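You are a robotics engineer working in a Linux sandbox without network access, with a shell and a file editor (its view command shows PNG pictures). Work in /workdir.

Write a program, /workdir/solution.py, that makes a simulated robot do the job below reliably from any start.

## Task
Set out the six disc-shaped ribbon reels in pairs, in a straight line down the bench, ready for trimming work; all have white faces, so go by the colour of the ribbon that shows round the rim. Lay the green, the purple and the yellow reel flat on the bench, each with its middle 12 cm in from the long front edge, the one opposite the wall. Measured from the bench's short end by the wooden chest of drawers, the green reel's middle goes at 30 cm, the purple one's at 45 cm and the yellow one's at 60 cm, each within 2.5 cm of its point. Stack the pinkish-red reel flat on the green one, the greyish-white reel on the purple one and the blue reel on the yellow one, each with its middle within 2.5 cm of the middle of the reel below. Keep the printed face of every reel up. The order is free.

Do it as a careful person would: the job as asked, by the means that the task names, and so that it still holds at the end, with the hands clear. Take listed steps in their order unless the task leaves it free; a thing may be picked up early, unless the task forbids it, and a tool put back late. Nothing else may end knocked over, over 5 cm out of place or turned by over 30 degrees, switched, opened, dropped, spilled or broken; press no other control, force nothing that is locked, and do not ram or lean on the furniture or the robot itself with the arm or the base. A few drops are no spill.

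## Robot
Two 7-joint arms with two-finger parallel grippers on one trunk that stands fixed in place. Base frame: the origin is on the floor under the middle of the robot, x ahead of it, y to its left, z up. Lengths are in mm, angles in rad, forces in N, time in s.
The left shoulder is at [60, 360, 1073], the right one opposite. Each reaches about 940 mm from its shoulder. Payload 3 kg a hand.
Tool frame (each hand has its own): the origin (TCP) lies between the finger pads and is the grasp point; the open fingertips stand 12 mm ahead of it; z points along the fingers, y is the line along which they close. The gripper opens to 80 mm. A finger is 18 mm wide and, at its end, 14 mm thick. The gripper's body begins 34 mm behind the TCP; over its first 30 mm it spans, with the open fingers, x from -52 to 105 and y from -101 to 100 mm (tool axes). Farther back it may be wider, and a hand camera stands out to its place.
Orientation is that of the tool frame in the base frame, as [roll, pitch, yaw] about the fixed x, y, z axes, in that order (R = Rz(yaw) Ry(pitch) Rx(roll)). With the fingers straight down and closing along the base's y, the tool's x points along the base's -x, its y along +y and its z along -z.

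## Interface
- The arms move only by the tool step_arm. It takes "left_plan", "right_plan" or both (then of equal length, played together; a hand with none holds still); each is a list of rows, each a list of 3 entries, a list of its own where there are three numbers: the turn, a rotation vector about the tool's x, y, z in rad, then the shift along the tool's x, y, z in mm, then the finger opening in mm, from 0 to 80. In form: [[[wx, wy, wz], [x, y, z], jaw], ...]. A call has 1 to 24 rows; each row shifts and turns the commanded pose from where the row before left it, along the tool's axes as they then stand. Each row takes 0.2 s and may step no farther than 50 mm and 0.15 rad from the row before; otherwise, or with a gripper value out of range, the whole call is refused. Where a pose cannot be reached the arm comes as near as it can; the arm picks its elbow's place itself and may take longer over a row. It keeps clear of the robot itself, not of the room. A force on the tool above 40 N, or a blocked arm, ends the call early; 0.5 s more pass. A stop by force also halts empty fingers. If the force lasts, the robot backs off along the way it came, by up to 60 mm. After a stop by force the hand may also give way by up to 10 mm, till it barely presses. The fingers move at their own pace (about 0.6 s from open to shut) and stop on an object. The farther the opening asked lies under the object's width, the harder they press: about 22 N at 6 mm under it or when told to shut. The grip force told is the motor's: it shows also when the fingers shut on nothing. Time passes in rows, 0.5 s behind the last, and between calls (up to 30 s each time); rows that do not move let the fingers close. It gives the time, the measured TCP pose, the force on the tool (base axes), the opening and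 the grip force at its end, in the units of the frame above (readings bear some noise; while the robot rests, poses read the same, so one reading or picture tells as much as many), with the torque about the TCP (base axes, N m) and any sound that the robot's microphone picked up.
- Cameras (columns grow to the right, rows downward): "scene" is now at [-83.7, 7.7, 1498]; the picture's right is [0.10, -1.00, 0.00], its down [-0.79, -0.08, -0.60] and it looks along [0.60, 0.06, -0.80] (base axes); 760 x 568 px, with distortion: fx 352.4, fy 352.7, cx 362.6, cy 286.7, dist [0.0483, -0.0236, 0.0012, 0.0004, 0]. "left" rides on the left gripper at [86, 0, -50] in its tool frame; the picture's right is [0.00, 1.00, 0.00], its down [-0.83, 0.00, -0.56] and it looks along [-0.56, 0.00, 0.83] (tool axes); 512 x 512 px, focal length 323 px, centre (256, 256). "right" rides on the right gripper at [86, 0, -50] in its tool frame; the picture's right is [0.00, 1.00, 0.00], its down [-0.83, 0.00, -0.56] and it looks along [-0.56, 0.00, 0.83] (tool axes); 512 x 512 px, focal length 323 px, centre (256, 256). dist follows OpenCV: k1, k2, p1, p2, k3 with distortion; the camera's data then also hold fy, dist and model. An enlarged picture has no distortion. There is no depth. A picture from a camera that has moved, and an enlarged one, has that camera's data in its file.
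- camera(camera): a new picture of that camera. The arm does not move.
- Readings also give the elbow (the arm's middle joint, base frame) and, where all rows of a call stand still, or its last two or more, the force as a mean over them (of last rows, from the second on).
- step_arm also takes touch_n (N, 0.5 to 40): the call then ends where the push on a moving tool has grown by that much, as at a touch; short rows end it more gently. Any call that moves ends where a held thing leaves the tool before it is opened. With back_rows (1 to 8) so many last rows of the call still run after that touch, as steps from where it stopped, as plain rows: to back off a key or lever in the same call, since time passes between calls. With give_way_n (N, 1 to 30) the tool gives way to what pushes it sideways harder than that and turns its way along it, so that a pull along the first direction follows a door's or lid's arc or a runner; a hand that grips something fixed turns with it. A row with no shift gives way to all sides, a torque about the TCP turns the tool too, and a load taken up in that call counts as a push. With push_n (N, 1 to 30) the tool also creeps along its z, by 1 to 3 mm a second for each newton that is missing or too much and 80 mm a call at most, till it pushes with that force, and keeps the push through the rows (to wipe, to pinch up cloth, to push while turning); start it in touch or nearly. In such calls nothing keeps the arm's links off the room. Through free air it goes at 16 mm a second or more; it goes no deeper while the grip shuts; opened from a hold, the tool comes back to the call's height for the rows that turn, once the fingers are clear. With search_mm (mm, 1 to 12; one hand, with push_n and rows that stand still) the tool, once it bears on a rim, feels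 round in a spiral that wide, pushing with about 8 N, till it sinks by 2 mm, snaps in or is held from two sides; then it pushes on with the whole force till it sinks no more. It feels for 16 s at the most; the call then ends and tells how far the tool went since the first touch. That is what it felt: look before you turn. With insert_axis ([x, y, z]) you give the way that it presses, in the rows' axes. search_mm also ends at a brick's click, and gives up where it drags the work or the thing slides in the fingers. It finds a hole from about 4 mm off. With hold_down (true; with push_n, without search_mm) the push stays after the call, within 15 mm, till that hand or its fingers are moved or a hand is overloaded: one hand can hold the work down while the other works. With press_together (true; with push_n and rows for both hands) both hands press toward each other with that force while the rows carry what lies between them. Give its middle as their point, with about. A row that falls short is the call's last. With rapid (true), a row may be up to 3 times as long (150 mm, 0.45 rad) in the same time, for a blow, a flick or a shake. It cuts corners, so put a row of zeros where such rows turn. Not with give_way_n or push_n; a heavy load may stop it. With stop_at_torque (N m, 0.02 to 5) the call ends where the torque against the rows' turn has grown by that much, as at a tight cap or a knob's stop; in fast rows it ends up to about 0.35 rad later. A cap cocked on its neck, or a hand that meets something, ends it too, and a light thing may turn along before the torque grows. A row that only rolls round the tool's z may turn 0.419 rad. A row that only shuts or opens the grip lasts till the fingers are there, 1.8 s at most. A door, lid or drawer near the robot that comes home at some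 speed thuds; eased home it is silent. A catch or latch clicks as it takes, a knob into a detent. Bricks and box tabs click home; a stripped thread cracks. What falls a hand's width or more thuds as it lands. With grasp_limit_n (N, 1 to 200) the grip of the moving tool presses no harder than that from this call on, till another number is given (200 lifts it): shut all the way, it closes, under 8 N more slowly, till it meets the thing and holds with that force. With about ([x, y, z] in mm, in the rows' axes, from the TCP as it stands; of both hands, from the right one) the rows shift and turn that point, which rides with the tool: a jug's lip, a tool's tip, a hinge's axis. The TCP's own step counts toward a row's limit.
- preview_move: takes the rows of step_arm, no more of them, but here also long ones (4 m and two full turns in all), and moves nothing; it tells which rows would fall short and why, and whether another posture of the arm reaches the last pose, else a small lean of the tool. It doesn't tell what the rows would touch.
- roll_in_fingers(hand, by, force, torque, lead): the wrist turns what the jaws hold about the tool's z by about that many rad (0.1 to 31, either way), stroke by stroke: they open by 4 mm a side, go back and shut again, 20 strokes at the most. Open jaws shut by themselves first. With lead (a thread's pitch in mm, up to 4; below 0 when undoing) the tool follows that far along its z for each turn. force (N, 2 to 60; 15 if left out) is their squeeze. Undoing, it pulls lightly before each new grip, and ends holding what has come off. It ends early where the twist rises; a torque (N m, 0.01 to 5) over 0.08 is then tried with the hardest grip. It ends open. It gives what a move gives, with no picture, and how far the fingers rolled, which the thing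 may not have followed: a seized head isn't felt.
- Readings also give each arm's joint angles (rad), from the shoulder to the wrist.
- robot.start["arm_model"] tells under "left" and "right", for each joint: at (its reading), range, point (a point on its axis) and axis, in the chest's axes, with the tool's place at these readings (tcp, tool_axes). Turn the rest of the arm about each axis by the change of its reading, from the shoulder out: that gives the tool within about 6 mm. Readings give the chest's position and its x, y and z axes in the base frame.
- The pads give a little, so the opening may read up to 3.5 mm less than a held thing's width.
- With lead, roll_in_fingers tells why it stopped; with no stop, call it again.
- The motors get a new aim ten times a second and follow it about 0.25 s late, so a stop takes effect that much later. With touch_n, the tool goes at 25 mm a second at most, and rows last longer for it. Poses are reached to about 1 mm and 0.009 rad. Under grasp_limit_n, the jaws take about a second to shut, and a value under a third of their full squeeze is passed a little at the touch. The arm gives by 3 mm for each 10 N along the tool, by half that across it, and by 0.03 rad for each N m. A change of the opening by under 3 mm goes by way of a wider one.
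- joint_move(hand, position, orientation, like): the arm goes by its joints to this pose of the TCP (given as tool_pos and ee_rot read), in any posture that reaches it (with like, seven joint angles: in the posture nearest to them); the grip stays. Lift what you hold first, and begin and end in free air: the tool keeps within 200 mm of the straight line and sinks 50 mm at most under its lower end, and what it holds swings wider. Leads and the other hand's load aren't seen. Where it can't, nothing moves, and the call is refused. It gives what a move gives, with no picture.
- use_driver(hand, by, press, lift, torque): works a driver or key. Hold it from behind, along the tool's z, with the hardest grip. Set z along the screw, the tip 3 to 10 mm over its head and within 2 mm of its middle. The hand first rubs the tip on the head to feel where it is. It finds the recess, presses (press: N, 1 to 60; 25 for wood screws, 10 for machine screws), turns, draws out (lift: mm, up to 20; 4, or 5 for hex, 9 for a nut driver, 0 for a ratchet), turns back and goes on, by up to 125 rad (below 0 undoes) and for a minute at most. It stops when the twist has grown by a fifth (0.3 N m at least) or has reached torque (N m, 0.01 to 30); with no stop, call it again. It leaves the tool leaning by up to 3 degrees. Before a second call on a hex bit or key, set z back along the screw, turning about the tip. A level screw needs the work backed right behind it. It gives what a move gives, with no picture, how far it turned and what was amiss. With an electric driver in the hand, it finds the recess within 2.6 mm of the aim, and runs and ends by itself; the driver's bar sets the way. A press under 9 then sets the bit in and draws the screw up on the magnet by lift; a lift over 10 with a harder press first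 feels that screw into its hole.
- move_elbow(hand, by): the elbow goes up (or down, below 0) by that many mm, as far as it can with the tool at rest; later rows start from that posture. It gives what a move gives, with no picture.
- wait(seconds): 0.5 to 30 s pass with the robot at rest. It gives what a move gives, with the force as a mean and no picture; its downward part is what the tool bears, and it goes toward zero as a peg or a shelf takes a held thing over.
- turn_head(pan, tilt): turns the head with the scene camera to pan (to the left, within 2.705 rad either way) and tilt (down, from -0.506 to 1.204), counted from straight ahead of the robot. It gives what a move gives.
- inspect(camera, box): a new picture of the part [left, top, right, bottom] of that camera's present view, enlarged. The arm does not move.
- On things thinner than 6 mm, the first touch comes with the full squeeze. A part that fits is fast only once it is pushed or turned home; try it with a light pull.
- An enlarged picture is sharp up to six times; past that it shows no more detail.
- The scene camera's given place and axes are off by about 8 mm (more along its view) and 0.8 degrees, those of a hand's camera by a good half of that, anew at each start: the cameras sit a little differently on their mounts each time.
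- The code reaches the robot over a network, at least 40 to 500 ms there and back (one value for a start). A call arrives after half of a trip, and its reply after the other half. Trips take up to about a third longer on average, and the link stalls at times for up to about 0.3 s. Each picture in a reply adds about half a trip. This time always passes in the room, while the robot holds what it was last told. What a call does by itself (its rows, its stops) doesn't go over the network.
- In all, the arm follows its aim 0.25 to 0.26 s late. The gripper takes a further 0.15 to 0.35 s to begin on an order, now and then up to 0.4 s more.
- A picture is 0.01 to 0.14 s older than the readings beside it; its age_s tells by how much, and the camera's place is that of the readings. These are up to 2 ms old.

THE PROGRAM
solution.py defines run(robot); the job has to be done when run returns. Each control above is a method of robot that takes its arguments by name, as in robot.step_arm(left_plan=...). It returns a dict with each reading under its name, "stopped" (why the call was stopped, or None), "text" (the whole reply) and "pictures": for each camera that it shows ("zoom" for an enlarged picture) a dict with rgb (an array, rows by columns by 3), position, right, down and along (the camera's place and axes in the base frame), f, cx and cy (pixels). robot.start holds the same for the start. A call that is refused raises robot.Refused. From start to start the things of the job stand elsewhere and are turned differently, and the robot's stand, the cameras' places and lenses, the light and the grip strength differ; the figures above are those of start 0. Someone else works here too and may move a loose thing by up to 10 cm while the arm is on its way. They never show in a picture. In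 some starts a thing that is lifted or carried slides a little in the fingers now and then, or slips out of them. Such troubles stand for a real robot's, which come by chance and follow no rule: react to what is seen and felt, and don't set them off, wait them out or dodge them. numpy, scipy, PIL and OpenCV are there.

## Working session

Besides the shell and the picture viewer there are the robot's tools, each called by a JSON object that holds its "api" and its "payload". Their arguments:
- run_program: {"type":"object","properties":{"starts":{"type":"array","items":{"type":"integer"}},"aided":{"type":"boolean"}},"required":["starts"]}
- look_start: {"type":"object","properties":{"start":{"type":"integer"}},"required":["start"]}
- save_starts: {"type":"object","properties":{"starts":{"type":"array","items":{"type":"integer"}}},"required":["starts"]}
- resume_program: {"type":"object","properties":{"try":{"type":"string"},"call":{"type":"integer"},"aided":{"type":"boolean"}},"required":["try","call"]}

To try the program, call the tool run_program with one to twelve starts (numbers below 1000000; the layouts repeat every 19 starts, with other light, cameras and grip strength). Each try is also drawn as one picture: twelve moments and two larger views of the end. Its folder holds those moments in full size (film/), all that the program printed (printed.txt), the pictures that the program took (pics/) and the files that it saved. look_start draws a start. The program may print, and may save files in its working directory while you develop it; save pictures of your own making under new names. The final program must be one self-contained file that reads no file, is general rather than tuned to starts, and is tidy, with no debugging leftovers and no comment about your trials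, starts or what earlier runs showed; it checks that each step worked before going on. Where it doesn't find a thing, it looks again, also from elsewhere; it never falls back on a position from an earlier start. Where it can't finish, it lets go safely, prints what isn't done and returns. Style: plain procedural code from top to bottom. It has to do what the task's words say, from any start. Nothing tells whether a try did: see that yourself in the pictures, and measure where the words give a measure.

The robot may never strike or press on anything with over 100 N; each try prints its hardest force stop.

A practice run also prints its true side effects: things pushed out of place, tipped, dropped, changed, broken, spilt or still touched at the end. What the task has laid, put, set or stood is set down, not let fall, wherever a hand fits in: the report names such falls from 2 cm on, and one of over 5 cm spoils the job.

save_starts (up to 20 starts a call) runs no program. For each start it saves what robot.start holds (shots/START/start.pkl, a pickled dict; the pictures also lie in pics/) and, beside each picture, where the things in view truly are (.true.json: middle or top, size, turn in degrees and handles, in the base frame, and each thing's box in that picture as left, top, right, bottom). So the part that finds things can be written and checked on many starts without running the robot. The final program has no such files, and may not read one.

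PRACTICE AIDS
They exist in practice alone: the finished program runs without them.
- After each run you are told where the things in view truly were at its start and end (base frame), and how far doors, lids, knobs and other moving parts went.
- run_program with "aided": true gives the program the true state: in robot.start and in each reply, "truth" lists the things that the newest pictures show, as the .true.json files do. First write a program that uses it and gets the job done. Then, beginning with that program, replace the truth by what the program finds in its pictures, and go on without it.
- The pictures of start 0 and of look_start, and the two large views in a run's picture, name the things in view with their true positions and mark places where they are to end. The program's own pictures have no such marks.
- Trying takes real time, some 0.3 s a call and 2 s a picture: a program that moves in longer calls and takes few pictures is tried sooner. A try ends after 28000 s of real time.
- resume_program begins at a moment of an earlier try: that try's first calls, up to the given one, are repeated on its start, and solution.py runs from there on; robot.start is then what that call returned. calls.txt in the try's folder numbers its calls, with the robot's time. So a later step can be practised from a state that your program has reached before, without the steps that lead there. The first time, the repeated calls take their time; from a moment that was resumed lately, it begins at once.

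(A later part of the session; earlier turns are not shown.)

View /tmp/m0.png

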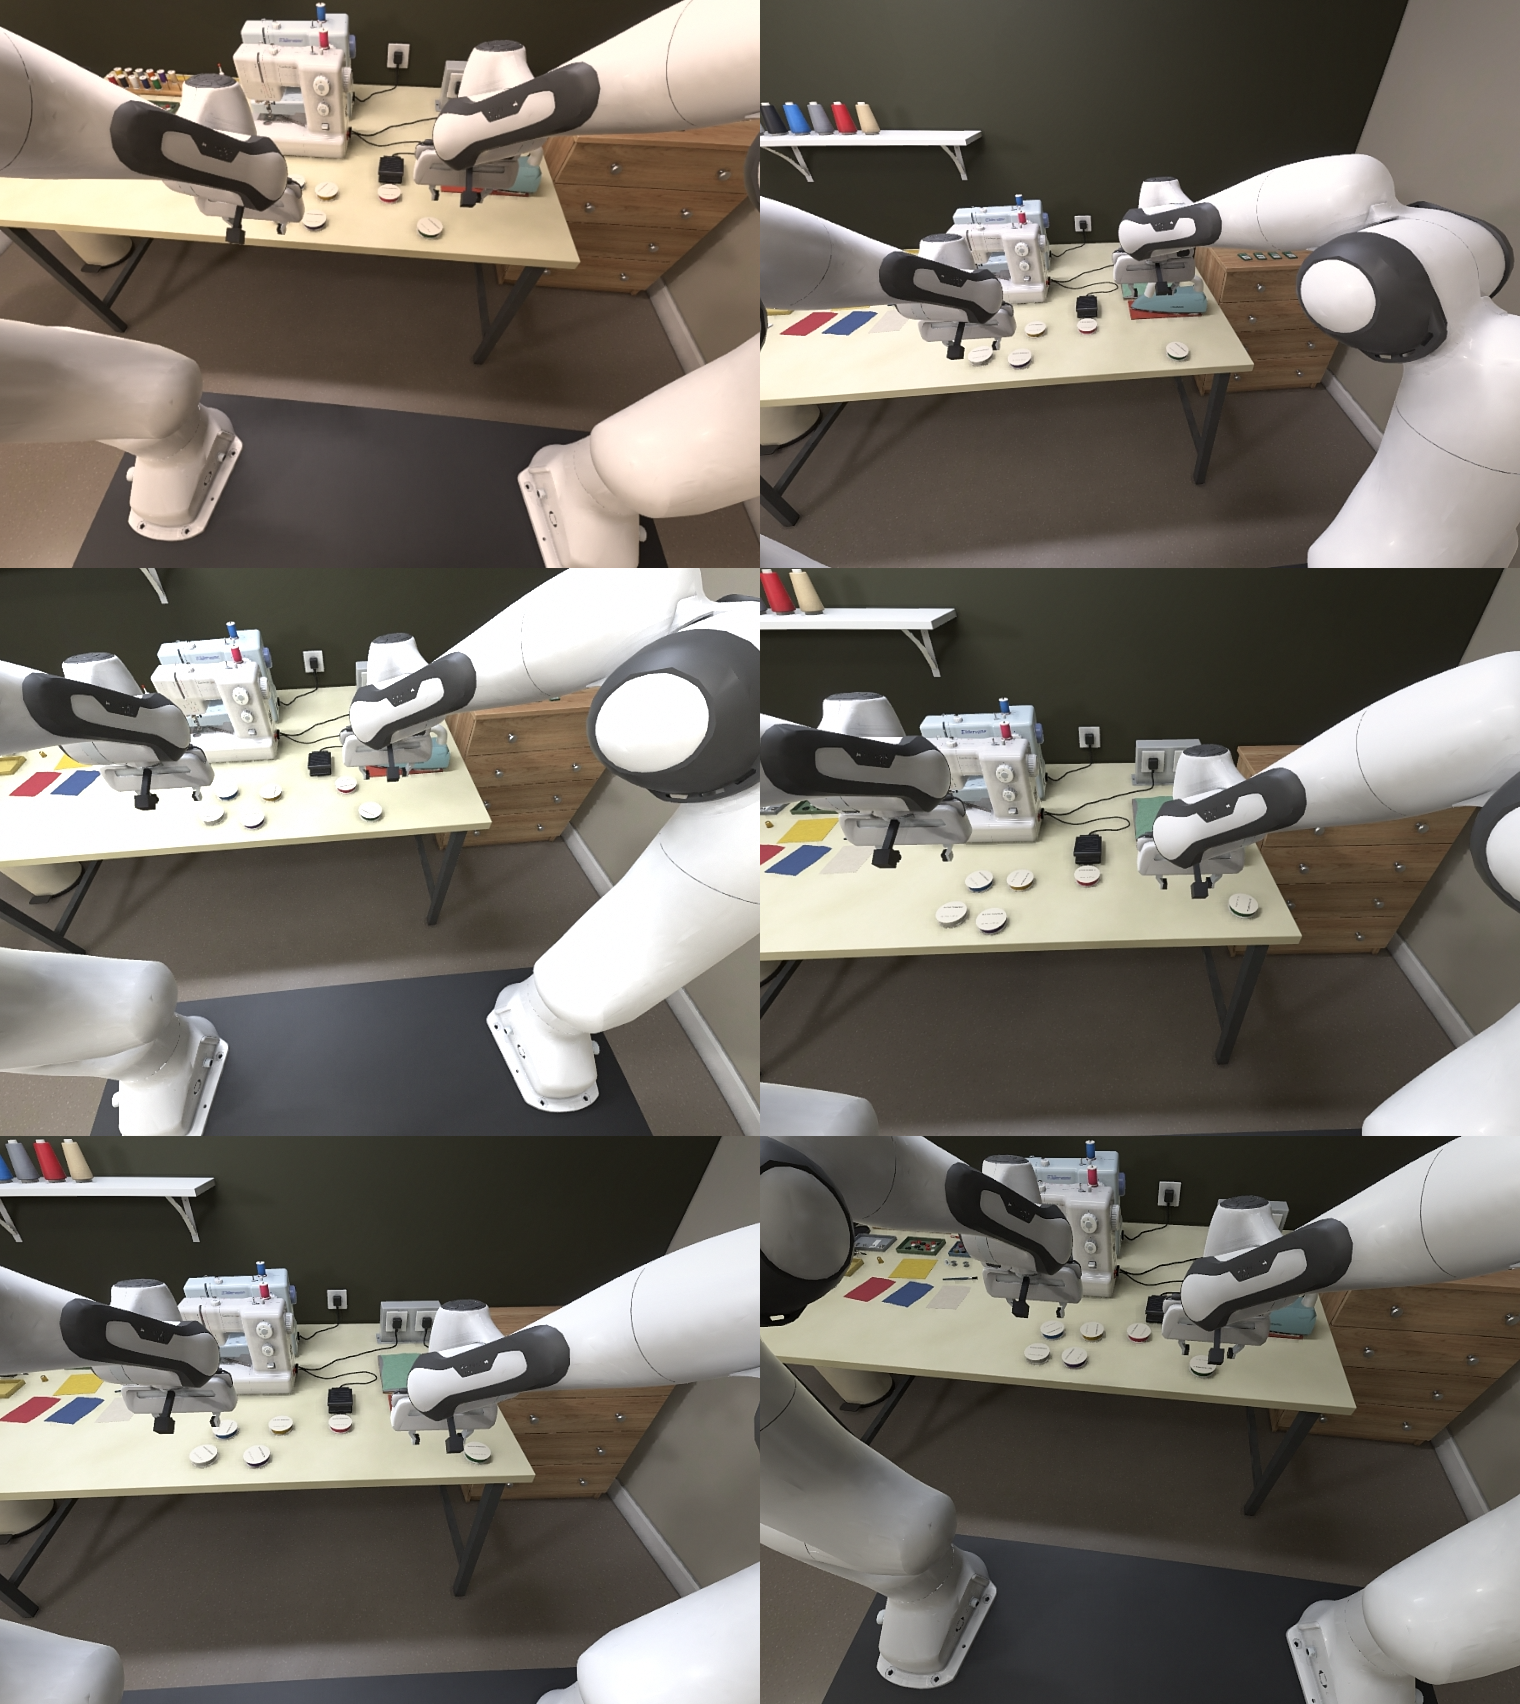

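View /tmp/m6.png

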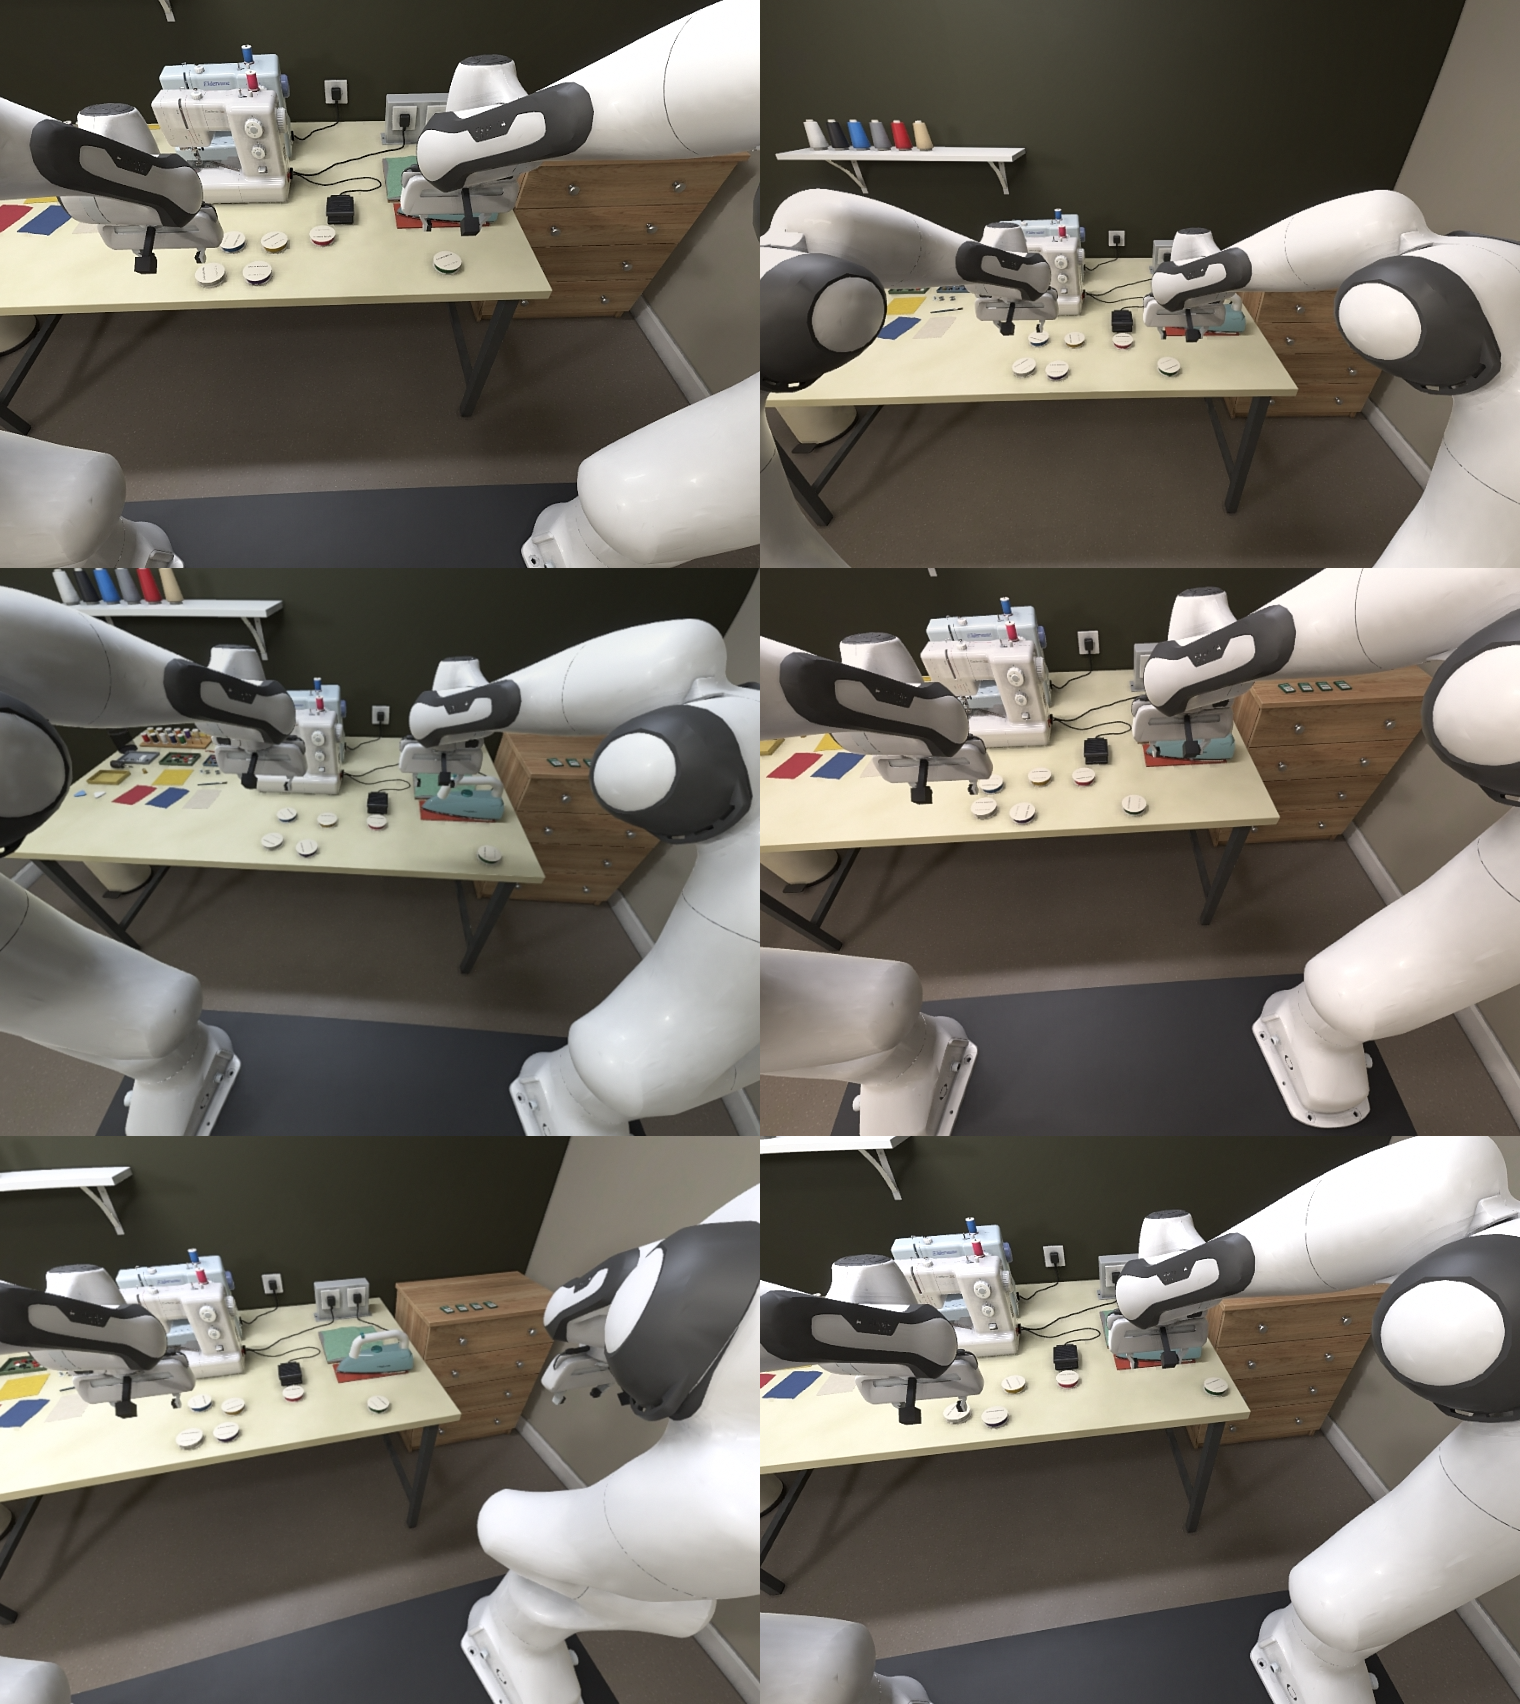

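```bash
cd /workdir; python3 -c "
from PIL import Image
W=Image.new('RGB',(384*5,384*4))
for i in range(19):
    W.paste(Image.open(f'/workdir/shots/{i}/pics/000_left.png').resize((384,384)),(384*(i%5),384*(i//5)))
W.save(f'/tmp/l.png')
"
```

```text
(no output)
```

View /tmp/l.png

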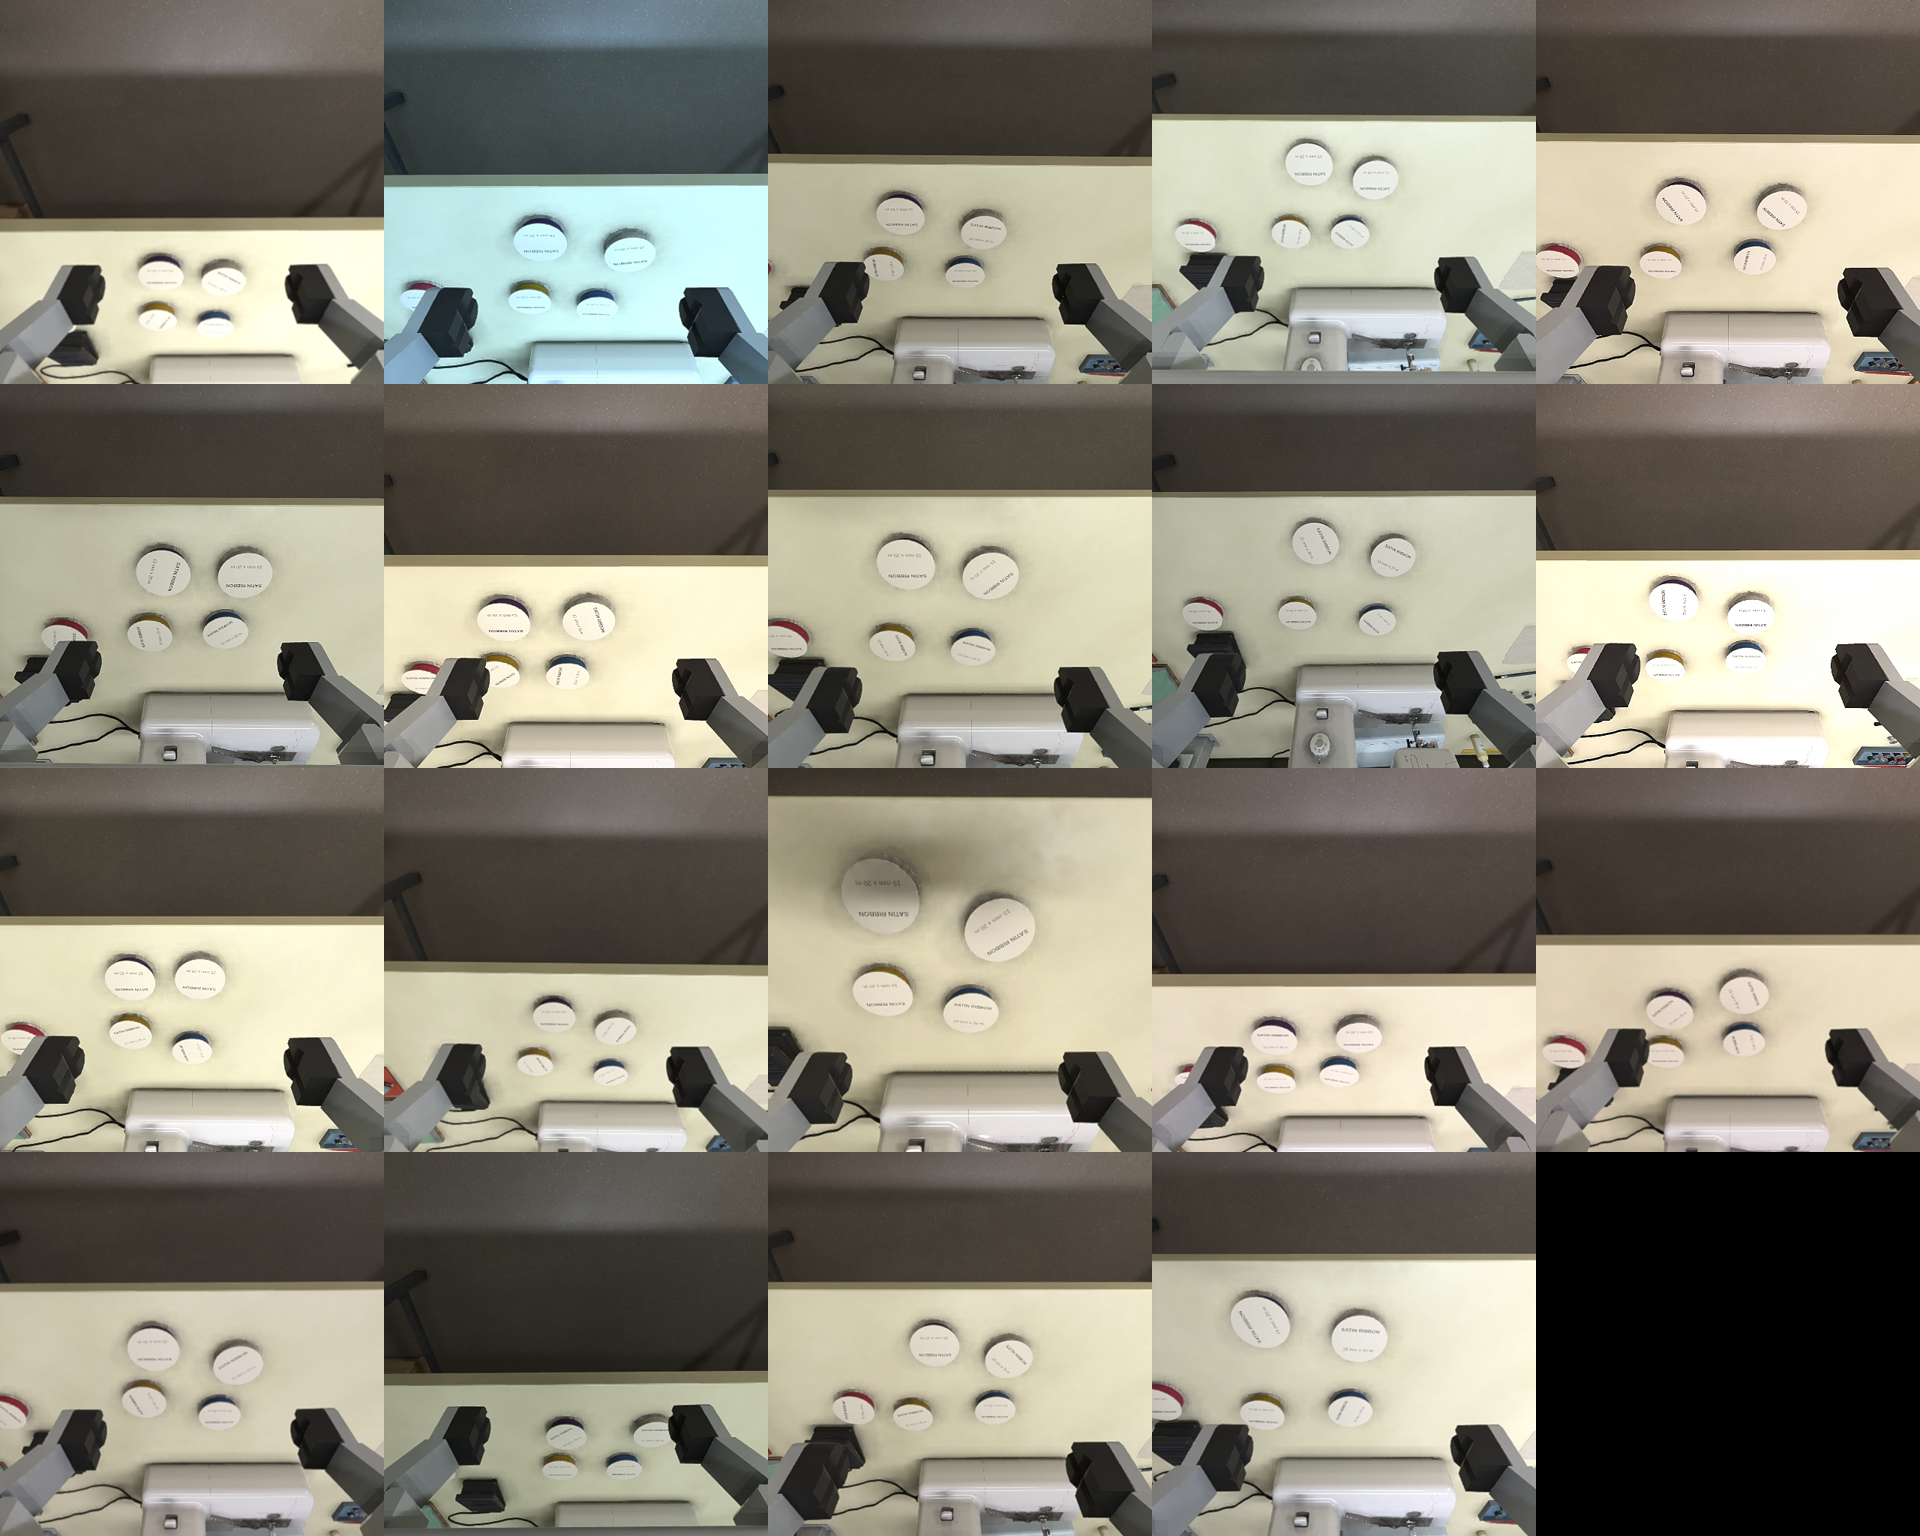

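```bash
mkdir -p /workdir/dev; cd /workdir/dev; cat > kin.py <<'E'
import pickle, json, numpy as np
from scipy.spatial.transform import Rotation as Rot
from scipy.optimize import least_squares
def load(s): return pickle.load(open(f'/workdir/shots/{s}/start.pkl','rb'))
def truth(s):
    seen={}
    for c in ['scene','left','right']:
        for t in json.load(open(f'/workdir/shots/{s}/pics/000_{c}.true.json'))['things']:
            seen[(t['name'],tuple(t.get('centre',t.get('top'))))]=t
    return list(seen.values())
def fk(m,q,chest=np.array([0,0,1073.1])):
    R=np.eye(3);t=np.zeros(3)
    for i in range(7):
        a=np.array(m['axis'][i]);p=np.array(m['point'][i]);r=Rot.from_rotvec(a/np.linalg.norm(a)*(q[i]-m['at'][i])).as_matrix()
        t=t+R@(p-r@p);R=R@r
    return R@np.array(m['tcp'])+t+chest, R@np.array(m['tool_axes']).T
def ori(head,lean,flip):
    R=Rot.from_euler('z',head).as_matrix()@Rot.from_euler('y',-lean).as_matrix()@np.diag([-1,1,-1.])
    return R@np.diag([-1,-1,1.]) if flip else R
def ik(m,p,R,q0):
    lo,hi=np.array(m['range']).T
    def f(q):
        pp,RR=fk(m,q); return np.r_[pp-p,300*Rot.from_matrix(RR@R.T).as_rotvec(),0.01*(q-q0)]
    r=least_squares(f,np.clip(q0,lo+1e-3,hi-1e-3),bounds=(lo,hi),max_nfev=60); return r.x,np.linalg.norm(r.fun[:6])
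if __name__=='__main__':
    d=load(0)
    for s in range(19):
        T=truth(s); st=[t for t in T if 'strip' in t['name']][0]['top']
        ex,ey=st[0]-130,st[1]-900
        out=[]
        for t in T:
            if t['name']=='ribbon reel':
                c=t['centre']; out.append((int(c[0]-ex),int(c[1]-ey),int(np.hypot(c[0]-60,c[1]-360)),int(np.hypot(c[0]-60,c[1]+360))))
        print(s,(ex,ey),sorted(out,key=lambda a:a[1]),'goals',[(int(np.hypot(ex+60,ey+g-360)),int(np.hypot(ex+60,ey+g+360))) for g in (300,450,600)])
    m=d['arm_model']['left']
    for flip in (0,1):
      for lean in (0,10,15,20,25,30,35,40,45):
        q=np.array(m['at']); q[6]-=np.pi*flip
        for r in range(700,930,4):
            p=np.array([60+r*np.cos(-.4),360+r*np.sin(-.4),796]); q,e=ik(m,p,ori(-.4,np.radians(lean),flip),q)
            if e>0.3: break
        print(flip,lean,r,q.round(2))
E
python3 kin.py
```

```text
0 (590.0, -500.0) [(81, 397, 766, 662), (220, 520, 823, 840), (211, 714, 755, 937), (80, 730, 623, 848), (240, 824, 770, 1029), (95, 830, 625, 930)] goals [(857, 669), (768, 720), (700, 796)]
1 (640.0, -500.0) [(67, 231, 902, 653), (220, 520, 869, 885), (220, 700, 815, 976), (80, 730, 672, 885), (242, 814, 823, 1062), (105, 854, 685, 989)] goals [(896, 718), (811, 765), (746, 837)]
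2 (590.0, -450.0) [(75, 366, 750, 664), (213, 434, 832, 818), (199, 684, 739, 940), (80, 730, 615, 884), (220, 830, 750, 1053), (112, 857, 643, 1000)] goals [(826, 683), (743, 743), (683, 826)]
3 (540.0, -450.0) [(93, 119, 897, 573), (220, 520, 757, 821), (209, 702, 697, 921), (63, 747, 546, 852), (209, 812, 689, 998), (90, 850, 571, 950)] goals [(787, 635), (699, 699), (635, 787)]
4 (590.0, -500.0) [(79, 138, 944, 609), (220, 520, 823, 840), (220, 700, 766, 936), (89, 749, 628, 868), (207, 862, 737, 1031), (98, 894, 628, 981)] goals [(857, 669), (768, 720), (700, 796)]
5 (590.0, -500.0) [(96, 384, 786, 671), (218, 573, 801, 864), (207, 713, 751, 933), (87, 742, 628, 862), (199, 833, 729, 1005), (90, 850, 620, 942)] goals [(857, 669), (768, 720), (700, 796)]
6 (590.0, -500.0) [(99, 244, 880, 637), (222, 570, 805, 866), (199, 700, 746, 919), (80, 730, 623, 848), (204, 815, 735, 997), (78, 846, 608, 931)] goals [(857, 669), (768, 720), (700, 796)]
7 (640.0, -550.0) [(89, 377, 855, 694), (220, 520, 890, 865), (230, 690, 839, 951), (80, 730, 684, 852), (242, 818, 827, 1034), (97, 836, 681, 935)] goals [(928, 708), (837, 746), (765, 811)]
8 (590.0, -500.0) [(76, 153, 931, 606), (220, 520, 823, 840), (220, 700, 766, 936), (68, 745, 608, 850), (240, 854, 770, 1050), (94, 868, 624, 958)] goals [(857, 669), (768, 720), (700, 796)]
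9 (590.0, -500.0) [(71, 415, 747, 660), (210, 562, 797, 851), (220, 700, 766, 936), (61, 737, 603, 840), (195, 846, 725, 1011), (90, 850, 620, 942)] goals [(857, 669), (768, 720), (700, 796)]
10 (640.0, -550.0) [(97, 255, 941, 680), (220, 520, 890, 865), (197, 714, 801, 937), (80, 730, 684, 852), (241, 818, 826, 1033), (77, 830, 661, 917)] goals [(928, 708), (837, 746), (765, 811)]
11 (640.0, -500.0) [(113, 71, 1050, 696), (220, 520, 869, 885), (219, 686, 817, 967), (80, 730, 672, 885), (113, 837, 693, 982), (254, 841, 834, 1089)] goals [(896, 718), (811, 765), (746, 837)]
12 (540.0, -550.0) [(92, 271, 857, 577), (203, 441, 828, 727), (201, 711, 709, 857), (80, 730, 588, 777), (234, 819, 719, 951), (115, 845, 598, 884)] goals [(855, 610), (756, 653), (675, 726)]
13 (640.0, -550.0) [(77, 269, 917, 661), (220, 549, 877, 876), (220, 700, 827, 948), (96, 717, 703, 857), (197, 818, 782, 999), (90, 850, 672, 940)] goals [(928, 708), (837, 746), (765, 811)]
14 (590.0, -500.0) [(100, 268, 864, 642), (220, 520, 823, 840), (220, 700, 766, 936), (111, 725, 655, 867), (76, 838, 606, 924), (185, 842, 715, 1002)] goals [(857, 669), (768, 720), (700, 796)]
15 (540.0, -500.0) [(98, 339, 778, 611), (215, 462, 800, 765), (185, 705, 682, 872), (80, 730, 574, 813), (220, 830, 700, 982), (109, 850, 589, 922)] goals [(820, 620), (726, 675), (653, 756)]
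16 (640.0, -450.0) [(149, 215, 940, 739), (221, 451, 877, 878), (220, 700, 807, 1006), (110, 716, 696, 931), (220, 830, 800, 1089), (105, 870, 687, 1038)] goals [(866, 730), (787, 787), (730, 866)]
17 (540.0, -450.0) [(103, 243, 813, 602), (218, 579, 735, 852), (238, 682, 729, 930), (80, 730, 565, 850), (220, 830, 700, 1018), (105, 841, 585, 951)] goals [(787, 635), (699, 699), (635, 787)]
18 (590.0, -500.0) [(96, 87, 994, 628), (220, 520, 823, 840), (245, 682, 795, 945), (72, 713, 619, 831), (236, 826, 766, 1028), (96, 836, 626, 936)] goals [(857, 669), (768, 720), (700, 796)]
0 0 808 [ 0.4   1.41 -0.    0.47  0.    1.25 -0.  ]
0 10 840 [ 0.4   1.44 -0.    0.47  0.    1.06 -0.  ]
0 15 852 [ 0.4   1.45 -0.    0.47  0.    0.96 -0.  ]
0 20 868 [ 0.4   1.47 -0.    0.47  0.    0.85 -0.  ]
0 25 876 [ 0.4   1.49 -0.    0.47  0.    0.74 -0.  ]
0 30 888 [ 0.4   1.51  0.    0.47 -0.    0.63 -0.  ]
0 35 896 [ 0.4   1.54  0.    0.47 -0.    0.52 -0.  ]
0 40 900 [ 0.4   1.56  0.    0.47 -0.    0.41 -0.  ]
0 45 904 [ 0.4   1.59  0.    0.47 -0.    0.3   0.  ]
1 0 808 [ 0.4   1.41 -0.    0.47  0.    1.25 -3.14]
1 10 840 [ 0.4   1.44 -0.    0.47  0.    1.06 -3.14]
1 15 852 [ 0.4   1.45 -0.    0.47  0.    0.96 -3.14]
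1 20 868 [ 0.4   1.47 -0.    0.47  0.    0.85 -3.14]
1 25 876 [ 0.4   1.49 -0.    0.47  0.    0.74 -3.14]
1 30 888 [ 0.4   1.51  0.    0.47  0.    0.63 -3.14]
1 35 896 [ 0.4   1.54  0.    0.47 -0.    0.52 -3.14]
1 40 900 [ 0.4   1.56  0.    0.47 -0.    0.41 -3.14]
1 45 904 [ 0.4   1.59  0.    0.47 -0.    0.3  -3.14]
```

```bash
cd /workdir; cat > solution.py <<'E'
import time, pickle
import numpy as np
from scipy.spatial.transform import Rotation as Rot

def ori(head, lean, flip=False):
    R = Rot.from_euler('z', head).as_matrix() @ Rot.from_euler('y', -lean).as_matrix() @ np.diag([-1, 1, -1.])
    return R @ np.diag([-1, -1, 1.]) if flip else R

def pose(r, h):
    return np.array(r[h + '_tool_pos'], float), Rot.from_euler('xyz', r[h + '_ee_rot']).as_matrix()

def rows(p0, R0, p1, R1, jaw, step=45, turn=0.14):
    w = Rot.from_matrix(R0.T @ R1).as_rotvec()
    n = int(max(1, np.ceil(np.linalg.norm(p1 - p0) / step), np.ceil(np.linalg.norm(w) / turn)))
    out = []
    for i in range(n):
        R = R0 @ Rot.from_rotvec(w * i / n).as_matrix()
        out.append([(w / n).tolist(), (R.T @ (p1 - p0) / n).tolist(), jaw])
    return out

def run(robot):
    r = robot.start
    def go(h, p, R, jaw=80, **k):
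        nonlocal r
        plan = rows(*pose(r, h), np.array(p, float), R, jaw)
        for i in range(0, len(plan), 24):
            r = robot.step_arm(**{h + '_plan': plan[i:i + 24]}, **k)
        q, S = pose(r, h)
        print(h, 't', r['t'], 'err', (q - p).round(1), Rot.from_matrix(S @ R.T).as_rotvec().round(3), r['stopped'], list(r['pictures']), r[h + '_ft_force'], r[h+'_gripper_width'], r[h+'_joint angles'])
        return r
    go('left', [450, 500, 1050], ori(0, 0))
    print(r['text']); print(list(r))
    go('right', [450, -550, 1050], ori(0, 0))
    z = robot.inspect(camera='scene', box=[270, 150, 470, 260]); print(z['text'], {k: v if k != 'rgb' else v.shape for k, v in z['pictures']['zoom'].items()})
    go('right', [671, -103, 900], ori(0, 0))
    go('right', [671, -103, 820], ori(0, 0))
    z = robot.inspect(camera='scene', box=[370, 150, 500, 260])
    go('right', [671, -103, 795], ori(0, 0), touch_n=5)
    print(r['text'])
    r = robot.step_arm(right_plan=[[[0,0,0],[0,0,0],0]]); print(r['text'])
    go('right', [671, -103, 850], ori(0, 0), jaw=0)
    go('right', [710, -200, 850], ori(0, 0), jaw=0)
    go('right', [710, -200, 790], ori(0, 0), jaw=0, touch_n=3)
    print(r['text'])
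    r = robot.step_arm(right_plan=[[[0,0,0],[0,0,0],80]]); print(r['text'])
    go('right', [710, -200, 900], ori(0, 0))
    go('right', [600, -200, 950], ori(0, 0))
    hd = np.arctan2(380, 750)
    go('right', [650, -100, 950], ori(hd+1.3, 0))
    go('right', [650, -100, 950], ori(hd, 0, True))
    go('right', [760, 0, 900], ori(hd, 0.55, True))
    go('right', [810, 20, 840], ori(hd, 0.55, True))
    z = robot.inspect(camera='scene', box=[330, 120, 480, 240])
    go('left', [600, 300, 900], ori(-1.2, 0.5))
    z = robot.camera(camera='left'); print(z['text'])
    plan = rows(*pose(r, 'right'), np.array([900, 60, 800.]), ori(hd, 0.55, True), 80)
    z = robot.preview_move(right_plan=plan); print(z)
E
```

```text
(no output)
```

{"api": "run_program", "payload": {"starts": [0]}}

```text
start 0: the program ran to its end; ended at 37 s after 22 calls; force stops 0; side effects: none; picture: runs/002_start0/film.png
truly, at the start (base frame, mm): ribbon reel middle [671.0, -103.0, 789.0], turned -142.0 degrees; bench front strip top [720.0, 400.0, 780.0], turned -90.0 degrees; ribbon reel middle [670.0, 230.0, 789.0], turned -90.0 degrees; ribbon reel middle [801.0, 214.0, 789.0], turned -28.0 degrees; ribbon reel middle [810.0, 20.0, 789.0], turned -90.0 degrees; ribbon reel middle [685.0, 330.0, 789.0], turned 52.0 degrees; ribbon reel middle [830.0, 324.0, 789.0], turned 86.0 degrees; iron heat dial middle [905.0, -300.0, 865.0], turned to 0.0 degrees (shut 0.0, open 270.0); iron middle [905.0, -285.0, 862.0], turned -90.0 degrees; silicone iron rest middle [905.0, -276.0, 783.0], turned -90.0 degrees; sewing pedal middle [921.0, 20.0, 810.0], turned to -0.0 degrees (shut 0.0, open 10.0)
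truly, at the end (base frame, mm): ribbon reel middle [669.0, -102.0, 789.0], turned -145.0 degrees; ribbon reel middle [670.0, 230.0, 789.0], turned -90.0 degrees; ribbon reel middle [801.0, 214.0, 789.0], turned -28.0 degrees; ribbon reel middle [810.0, 20.0, 789.0], turned -90.0 degrees; ribbon reel middle [685.0, 330.0, 789.0], turned 52.0 degrees; ribbon reel middle [830.0, 324.0, 789.0], turned 86.0 degrees; sewing pedal middle [921.0, 20.0, 810.0], turned to -0.0 degrees (shut 0.0, open 10.0); foot control middle [930.0, 20.0, 791.0], turned -90.0 degrees; foot control cord middle [1074.0, 1.0, 786.0]; front machine power switch middle [1046.0, 177.0, 834.0], turned to -0.0 degrees (shut 0.0, open 24.0); front machine reverse lever middle [995.0, 242.0, 890.0], slid to -0.0 (shut 0.0, open 13.0); front machine stitch length dial middle [996.0, 242.0, 944.0], turned to 40.0 degrees (shut 0.0, open 120.0); silicone iron rest middle [905.0, -276.0, 783.0], turned -90.0 degrees; iron middle [905.0, -285.0, 862.0], turned -90.0 degrees; front machine stitch dial middle [996.0, 242.0, 1010.0], turned to 0.0 degrees (shut 0.0, open 180.0); front machine handwheel middle [1066.0, 173.0, 1000.0], turned to -0.0 degrees (shut 0.0, open 360.0)
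truly, parts that move: iron heat dial turns from 0 (shut) to 270 (open) degrees: 0 at the start, 0 to 0 on the way, 0 at the end; sewing pedal turns from 0 (shut) to 10 (open) degrees: -0 at the start, -0 to -0 on the way, -0 at the end; front machine reverse lever slides from 0 (shut) to 13 (open) mm: -0 at the start, -0 to -0 on the way, -0 at the end; front machine stitch length dial turns from 0 (shut) to 120 (open) degrees: 40 at the start, 40 to 40 on the way, 40 at the end; front machine power switch turns from 0 (shut) to 24 (open) degrees: -0 at the start, -0 to -0 on the way, -0 at the end; front machine stitch dial turns from 0 (shut) to 180 (open) degrees: 0 at the start, 0 to 0 on the way, 0 at the end; front machine handwheel turns from 0 (shut) to 360 (open) degrees: -0 at the start, -0 to -0 on the way, -0 at the end
 [2.269, -4.363]
chest position: [-0.2, -0.0, 1072.9]
chest axes: [[1.0, 0.0, 0.0], [0.0, 1.0, 0.0], [0.0, 0.0, 1.0]]
head pan, tilt: [0.096, 0.922]
stopped in row 3 (right hand): the force on the tool changed by as much as was asked; the commanded pose now lies on the row's line, as far along as the tool got
t: 22.2
left_tool_pos: [448.9, 499.5, 1051.9]
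left_ee_rot: [3.141, 0.0, -3.141]
left_ft_force: [-1.2, -0.4, -0.8]
left_mean force: [-0.14, -0.15, -0.12]
left_torque: [0.02, -0.01, -0.02]
left_gripper_width: 80.0
left_finger_force: 0.1
left_joint angles: [-0.112, -0.396, -0.222, 2.525, -0.101, 1.005, -0.264]
left_elbow: [11.5, 371.0, 1396.9]
right_tool_pos: [707.4, -193.2, 792.5]
right_ee_rot: [-3.14, 0.002, -3.14]
right_ft_force: [-0.3, 0.3, 0.1]
right_mean force: [0.13, -0.32, 0.31]
right_torque: [-0.01, 0.0, -0.01]
right_gripper_width: 79.9
right_finger_force: 0.1
right_joint angles: [0.274, 0.75, -0.023, 1.716, 0.021, 0.674, 0.239]
right_elbow: [326.8, -287.3, 1247.2]
right joints allow a turn about the tool's z of: [2.269, -4.363]
chest position: [-0.2, -0.0, 1072.9]
chest axes: [[1.0, 0.0, 0.0], [0.0, 1.0, 0.0], [0.0, 0.0, 1.0]]
head pan, tilt: [0.096, 0.922]
right t 23.4 err [ 1.4 -1.4 -1.1] [-0.002 -0.002  0.002] None [] [0.5, -0.6, 0.1] 79.9 [0.264, 0.564, -0.028, 1.724, 0.016, 0.853, 0.229]
right t 24.6 err [0.  1.8 1. ] [-0.002 -0.002  0.002] None [] [0.6, -0.8, -0.8] 79.9 [0.305, 0.195, -0.014, 2.147, 0.0, 0.796, 0.29]
right t 27.8 err [ 0.2 -1.7  0.1] [0.004 0.001 0.002] None [] [0.2, 0.2, 0.4] 79.9 [0.19, 0.428, 0.246, 1.819, -0.124, 0.911, -1.279]
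right t 31.2 err [-0.9  0.3  0.3] [ 0.002 -0.001 -0.004] None [] [-0.4, 0.0, 0.1] 79.9 [-0.072, 0.475, 0.545, 1.815, -0.297, 0.932, -3.004]
right t 32.8 err [-1.5 -0.3 -3.4] [-0.003  0.009 -0.   ] None [] [0.0, -0.3, 0.5] 79.9 [0.187, 0.792, 0.309, 1.583, -0.574, 0.288, -2.752]
right t 33.9 err [3.1 0.9 0.7] [-0.002  0.001  0.001] None [] [-1.0, 0.5, -1.0] 79.9 [0.237, 1.091, 0.314, 1.196, -0.559, 0.372, -2.833]
left t 36.6 err [ 1.2 -0.6  0.6] [ 0.001 -0.001 -0.002] None [] [-0.4, -1.2, 0.2] 80.0 [0.276, 0.229, -0.229, 2.302, 0.963, 0.627, -1.948]
taken
{'stopped': None, 'text': 'right hand would fall short: row 2, 3 (row 2: the arm is stretched; short by 16.0 mm and 0.0 rad; no clear posture reaches the last pose from here)', 'right hand would fall short': 'row 2, 3 (row 2: the arm is stretched; short by 16.0 mm and 0.0 rad; no clear posture reaches the last pose from here)', 'pictures': {}}
```

```bash
cd /workdir/runs/002_start0; ls . pics film; grep -v -E "^(left_|chest|head|right_(torque|elbow|joint))" printed.txt | cut -c1-900 | head -70; cat calls.txt | cut -c1-150
```

```text
.:
calls.txt
film
film.png
pics
printed.txt
solution.py

film:
00_0s.png
01_9s.png
02_9s.png
03_14s.png
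04_14s.png
05_21s.png
06_21s.png
07_28s.png
08_28s.png
09_34s.png
10_34s.png
11_37s.png

pics:
000_left.json
000_left.png
000_right.json
000_right.png
000_scene.json
000_scene.png
003_zoom.json
003_zoom.png
007_zoom.json
007_zoom.png
024_zoom.json
024_zoom.png
026_left.json
026_left.png
left t 1.9 err [-0.9  0.5  2.4] [-0.004  0.    -0.002] None [] [0.0, 0.5, -0.6] 80.0 [-0.112, -0.394, -0.225, 2.524, -0.098, 1.007, -0.269]
t: 1.9
right_tool_pos: [555.5, -129.4, 999.5]
right_ee_rot: [-3.142, 0.0, -3.142]
right_ft_force: [-0.2, -0.1, -0.9]
right_gripper_width: 80.2
right_finger_force: 0.0
left joints allow a turn about the tool's z of: [4.189, -2.443]
['stopped', 'text', 't', 'left_tool_pos', 'left_ee_rot', 'left_ft_force', 'left_torque', 'left_gripper_width', 'left_finger_force', 'left_joint angles', 'left_elbow', 'right_tool_pos', 'right_ee_rot', 'right_ft_force', 'right_torque', 'right_gripper_width', 'right_finger_force', 'right_joint angles', 'right_elbow', "left joints allow a turn about the tool's z of", 'chest position', 'chest axes', 'head pan, tilt', 'pictures']
right t 4.5 err [ 1.1 -0.6  1.7] [ 0.004 -0.002  0.002] None [] [0.3, 0.4, -0.4] 80.2 [-0.051, -0.342, -0.387, 2.461, -0.147, 1.004, -0.34]
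3.81 times; it has an f, cx and cy of its own {'position': array([ -83.8,    7.6, 1498. ]), 'right': array([ 0.0956, -0.9954,  0.    ]), 'down': array([-0.7929, -0.0761, -0.6045]), 'along': array([ 0.6018,  0.0578, -0.7966]), 'f': 1343.8, 'cx': 352.1, 'cy': 594.0, 'age_s': 0.1, 'rgb': (568, 760, 3)}
right t 8.5 err [-0.5 -3.7 -3.3] [-0.004  0.    -0.002] None [] [-0.6, 0.4, -0.2] 80.2 [0.408, 0.543, -0.017, 1.766, 0.009, 0.834, 0.389]
right t 10.2 err [0.5 3.1 0.6] [-0.004  0.    -0.   ] None [] [0.9, -0.4, -0.1] 80.2 [0.414, 0.686, -0.012, 1.745, 0.009, 0.712, 0.398]
right t 12.0 err [ 0.1 -1.5  1.8] [ 0.006  0.002 -0.002] None [] [0.2, 0.2, -0.4] 80.2 [0.401, 0.728, -0.005, 1.745, 0.016, 0.667, 0.384]
t: 12.0
right_tool_pos: [671.1, -104.5, 796.8]
right_ee_rot: [3.136, -0.002, 3.14]
right_ft_force: [0.2, 0.2, -0.4]
right_gripper_width: 80.2
right_finger_force: 0.0
right joints allow a turn about the tool's z of: [2.094, -4.538]
t: 13.7
right_tool_pos: [671.6, -104.4, 797.0]
right_ee_rot: [3.136, -0.004, 3.14]
right_ft_force: [0.5, 0.0, 0.4]
right_mean force: [0.01, 0.04, 0.21]
right_gripper_width: 70.8
right_finger_force: 22.4
right joints allow a turn about the tool's z of: [2.094, -4.538]
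right t 14.8 err [-1.5  0.3 -0.1] [-0.002 -0.003  0.001] None [] [0.4, -0.7, -0.2] 60.7 [0.41, 0.623, -0.012, 1.77, 0.007, 0.747, 0.396]
right t 15.8 err [-30.8  75.4  -2.5] [-0.004 -0.002 -0.002] stopped in row 2 (right hand): the held thing left the tool; the commanded pose is now the measured one [] [-0.3, -1.2, -0.8] 0.0 [0.38, 0.628, -0.017, 1.765, 0.007, 0.749, 0.363]
right t 20.7 err [-2.6  6.6  2.4] [-0.002 -0.002  0.001] stopped in row 3 (right hand): the force on the tool changed by as much as was asked; the commanded pose now lies on the row's line, as far along as the tool got [] [-0.6, 0.8, 0.4] 0.0 [0.274, 0.752, -0.023, 1.716, 0.021, 0.674, 0.239]
t: 20.7
right_tool_pos: [707.4, -193.4, 792.4]
right_ee_rot: [-3.14, 0.002, -3.141]
right_ft_force: [-0.6, 0.8, 0.4]
right_gripper_width: 0.0
right_finger_force: 17.5
right joints allow a turn about the tool's z of: [2.269, -4.363]
stopped in row 3 (right hand): the force on the tool changed by as much as was asked; the commanded pose now lies on the row's line, as far along as the tool got
t: 22.2
right_tool_pos: [707.4, -193.2, 792.5]
right_ee_rot: [-3.14, 0.002, -3.14]
right_ft_force: [-0.3, 0.3, 0.1]
right_mean force: [0.13, -0.32, 0.31]
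right_gripper_width: 79.9
right_finger_force: 0.1
right joints allow a turn about the tool's z of: [2.269, -4.363]
right t 23.4 err [ 1.4 -1.4 -1.1] [-0.002 -0.002  0.002] None [] [0.5, -0.6, 0.1] 79.9 [0.264, 0.564, -0.028, 1.724, 0.016, 0.853, 0.229]
right t 24.6 err [0.  1.8 1. ] [-0.002 -0.002  0.002] None [] [0.6, -0.8, -0.8] 79.9 [0.305, 0.195, -0.014, 2.147, 0.0, 0.796, 0.29]
right t 27.8 err [ 0.2 -1.7  0.1] [0.004 0.001 0.002] None [] [0.2, 0.2, 0.4] 79.9 [0.19, 0.428, 0.246, 1.819, -0.124, 0.911, -1.279]
right t 31.2 err [-0.9  0.3  0.3] [ 0.002 -0.001 -0.004] None [] [-0.4, 0.0, 0.1] 79.9 [-0.072, 0.475, 0.545, 1.815, -0.297, 0.932, -3.004]
right t 32.8 err [-1.5 -0.3 -3.4] [-0.003  0.009 -0.   ] None [] [0.0, -0.3, 0.5] 79.9 [0.187, 0.792, 0.309, 1.583, -0.574, 0.288, -2.752]
right t 33.9 err [3.1 0.9 0.7] [-0.002  0.001  0.001] None [] [-1.0, 0.5, -1.0] 79.9 [0.237, 1.091, 0.314, 1.196, -0.559, 0.372, -2.833]
left t 36.6 err [ 1.2 -0.6  0.6] [ 0.001 -0.001 -0.002] None [] [-0.4, -1.2, 0.2] 80.0 [0.276, 0.229, -0.229, 2.302, 0.963, 0.627, -1.948]
taken
{'stopped': None, 'text': 'right hand would fall short: row 2, 3 (row 2: the arm is stretched; short by 16.0 mm and 0.0 rad; no clear posture reaches the last pose from here)', 'right hand would fall short': 'row 2, 3 (row 2: the arm is stretched; short by 16.0 mm and 0.0 rad; no clear posture reaches the last pose from here)', 'pictures': {}}
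1 1.9 s step_arm
2 4.5 s step_arm
3 4.6 s inspect
4 8.5 s step_arm
5 10.2 s step_arm
6 10.3 s inspect
7 12.0 s step_arm
8 13.7 s step_arm
9 14.8 s step_arm
10 15.8 s step_arm
11 20.7 s step_arm
12 22.2 s step_arm
13 23.4 s step_arm
14 24.6 s step_arm
15 27.8 s step_arm
16 31.2 s step_arm
17 32.8 s step_arm
18 33.9 s step_arm
19 34.0 s inspect
20 36.6 s step_arm
21 36.7 s camera
22 36.8 s preview_move
```

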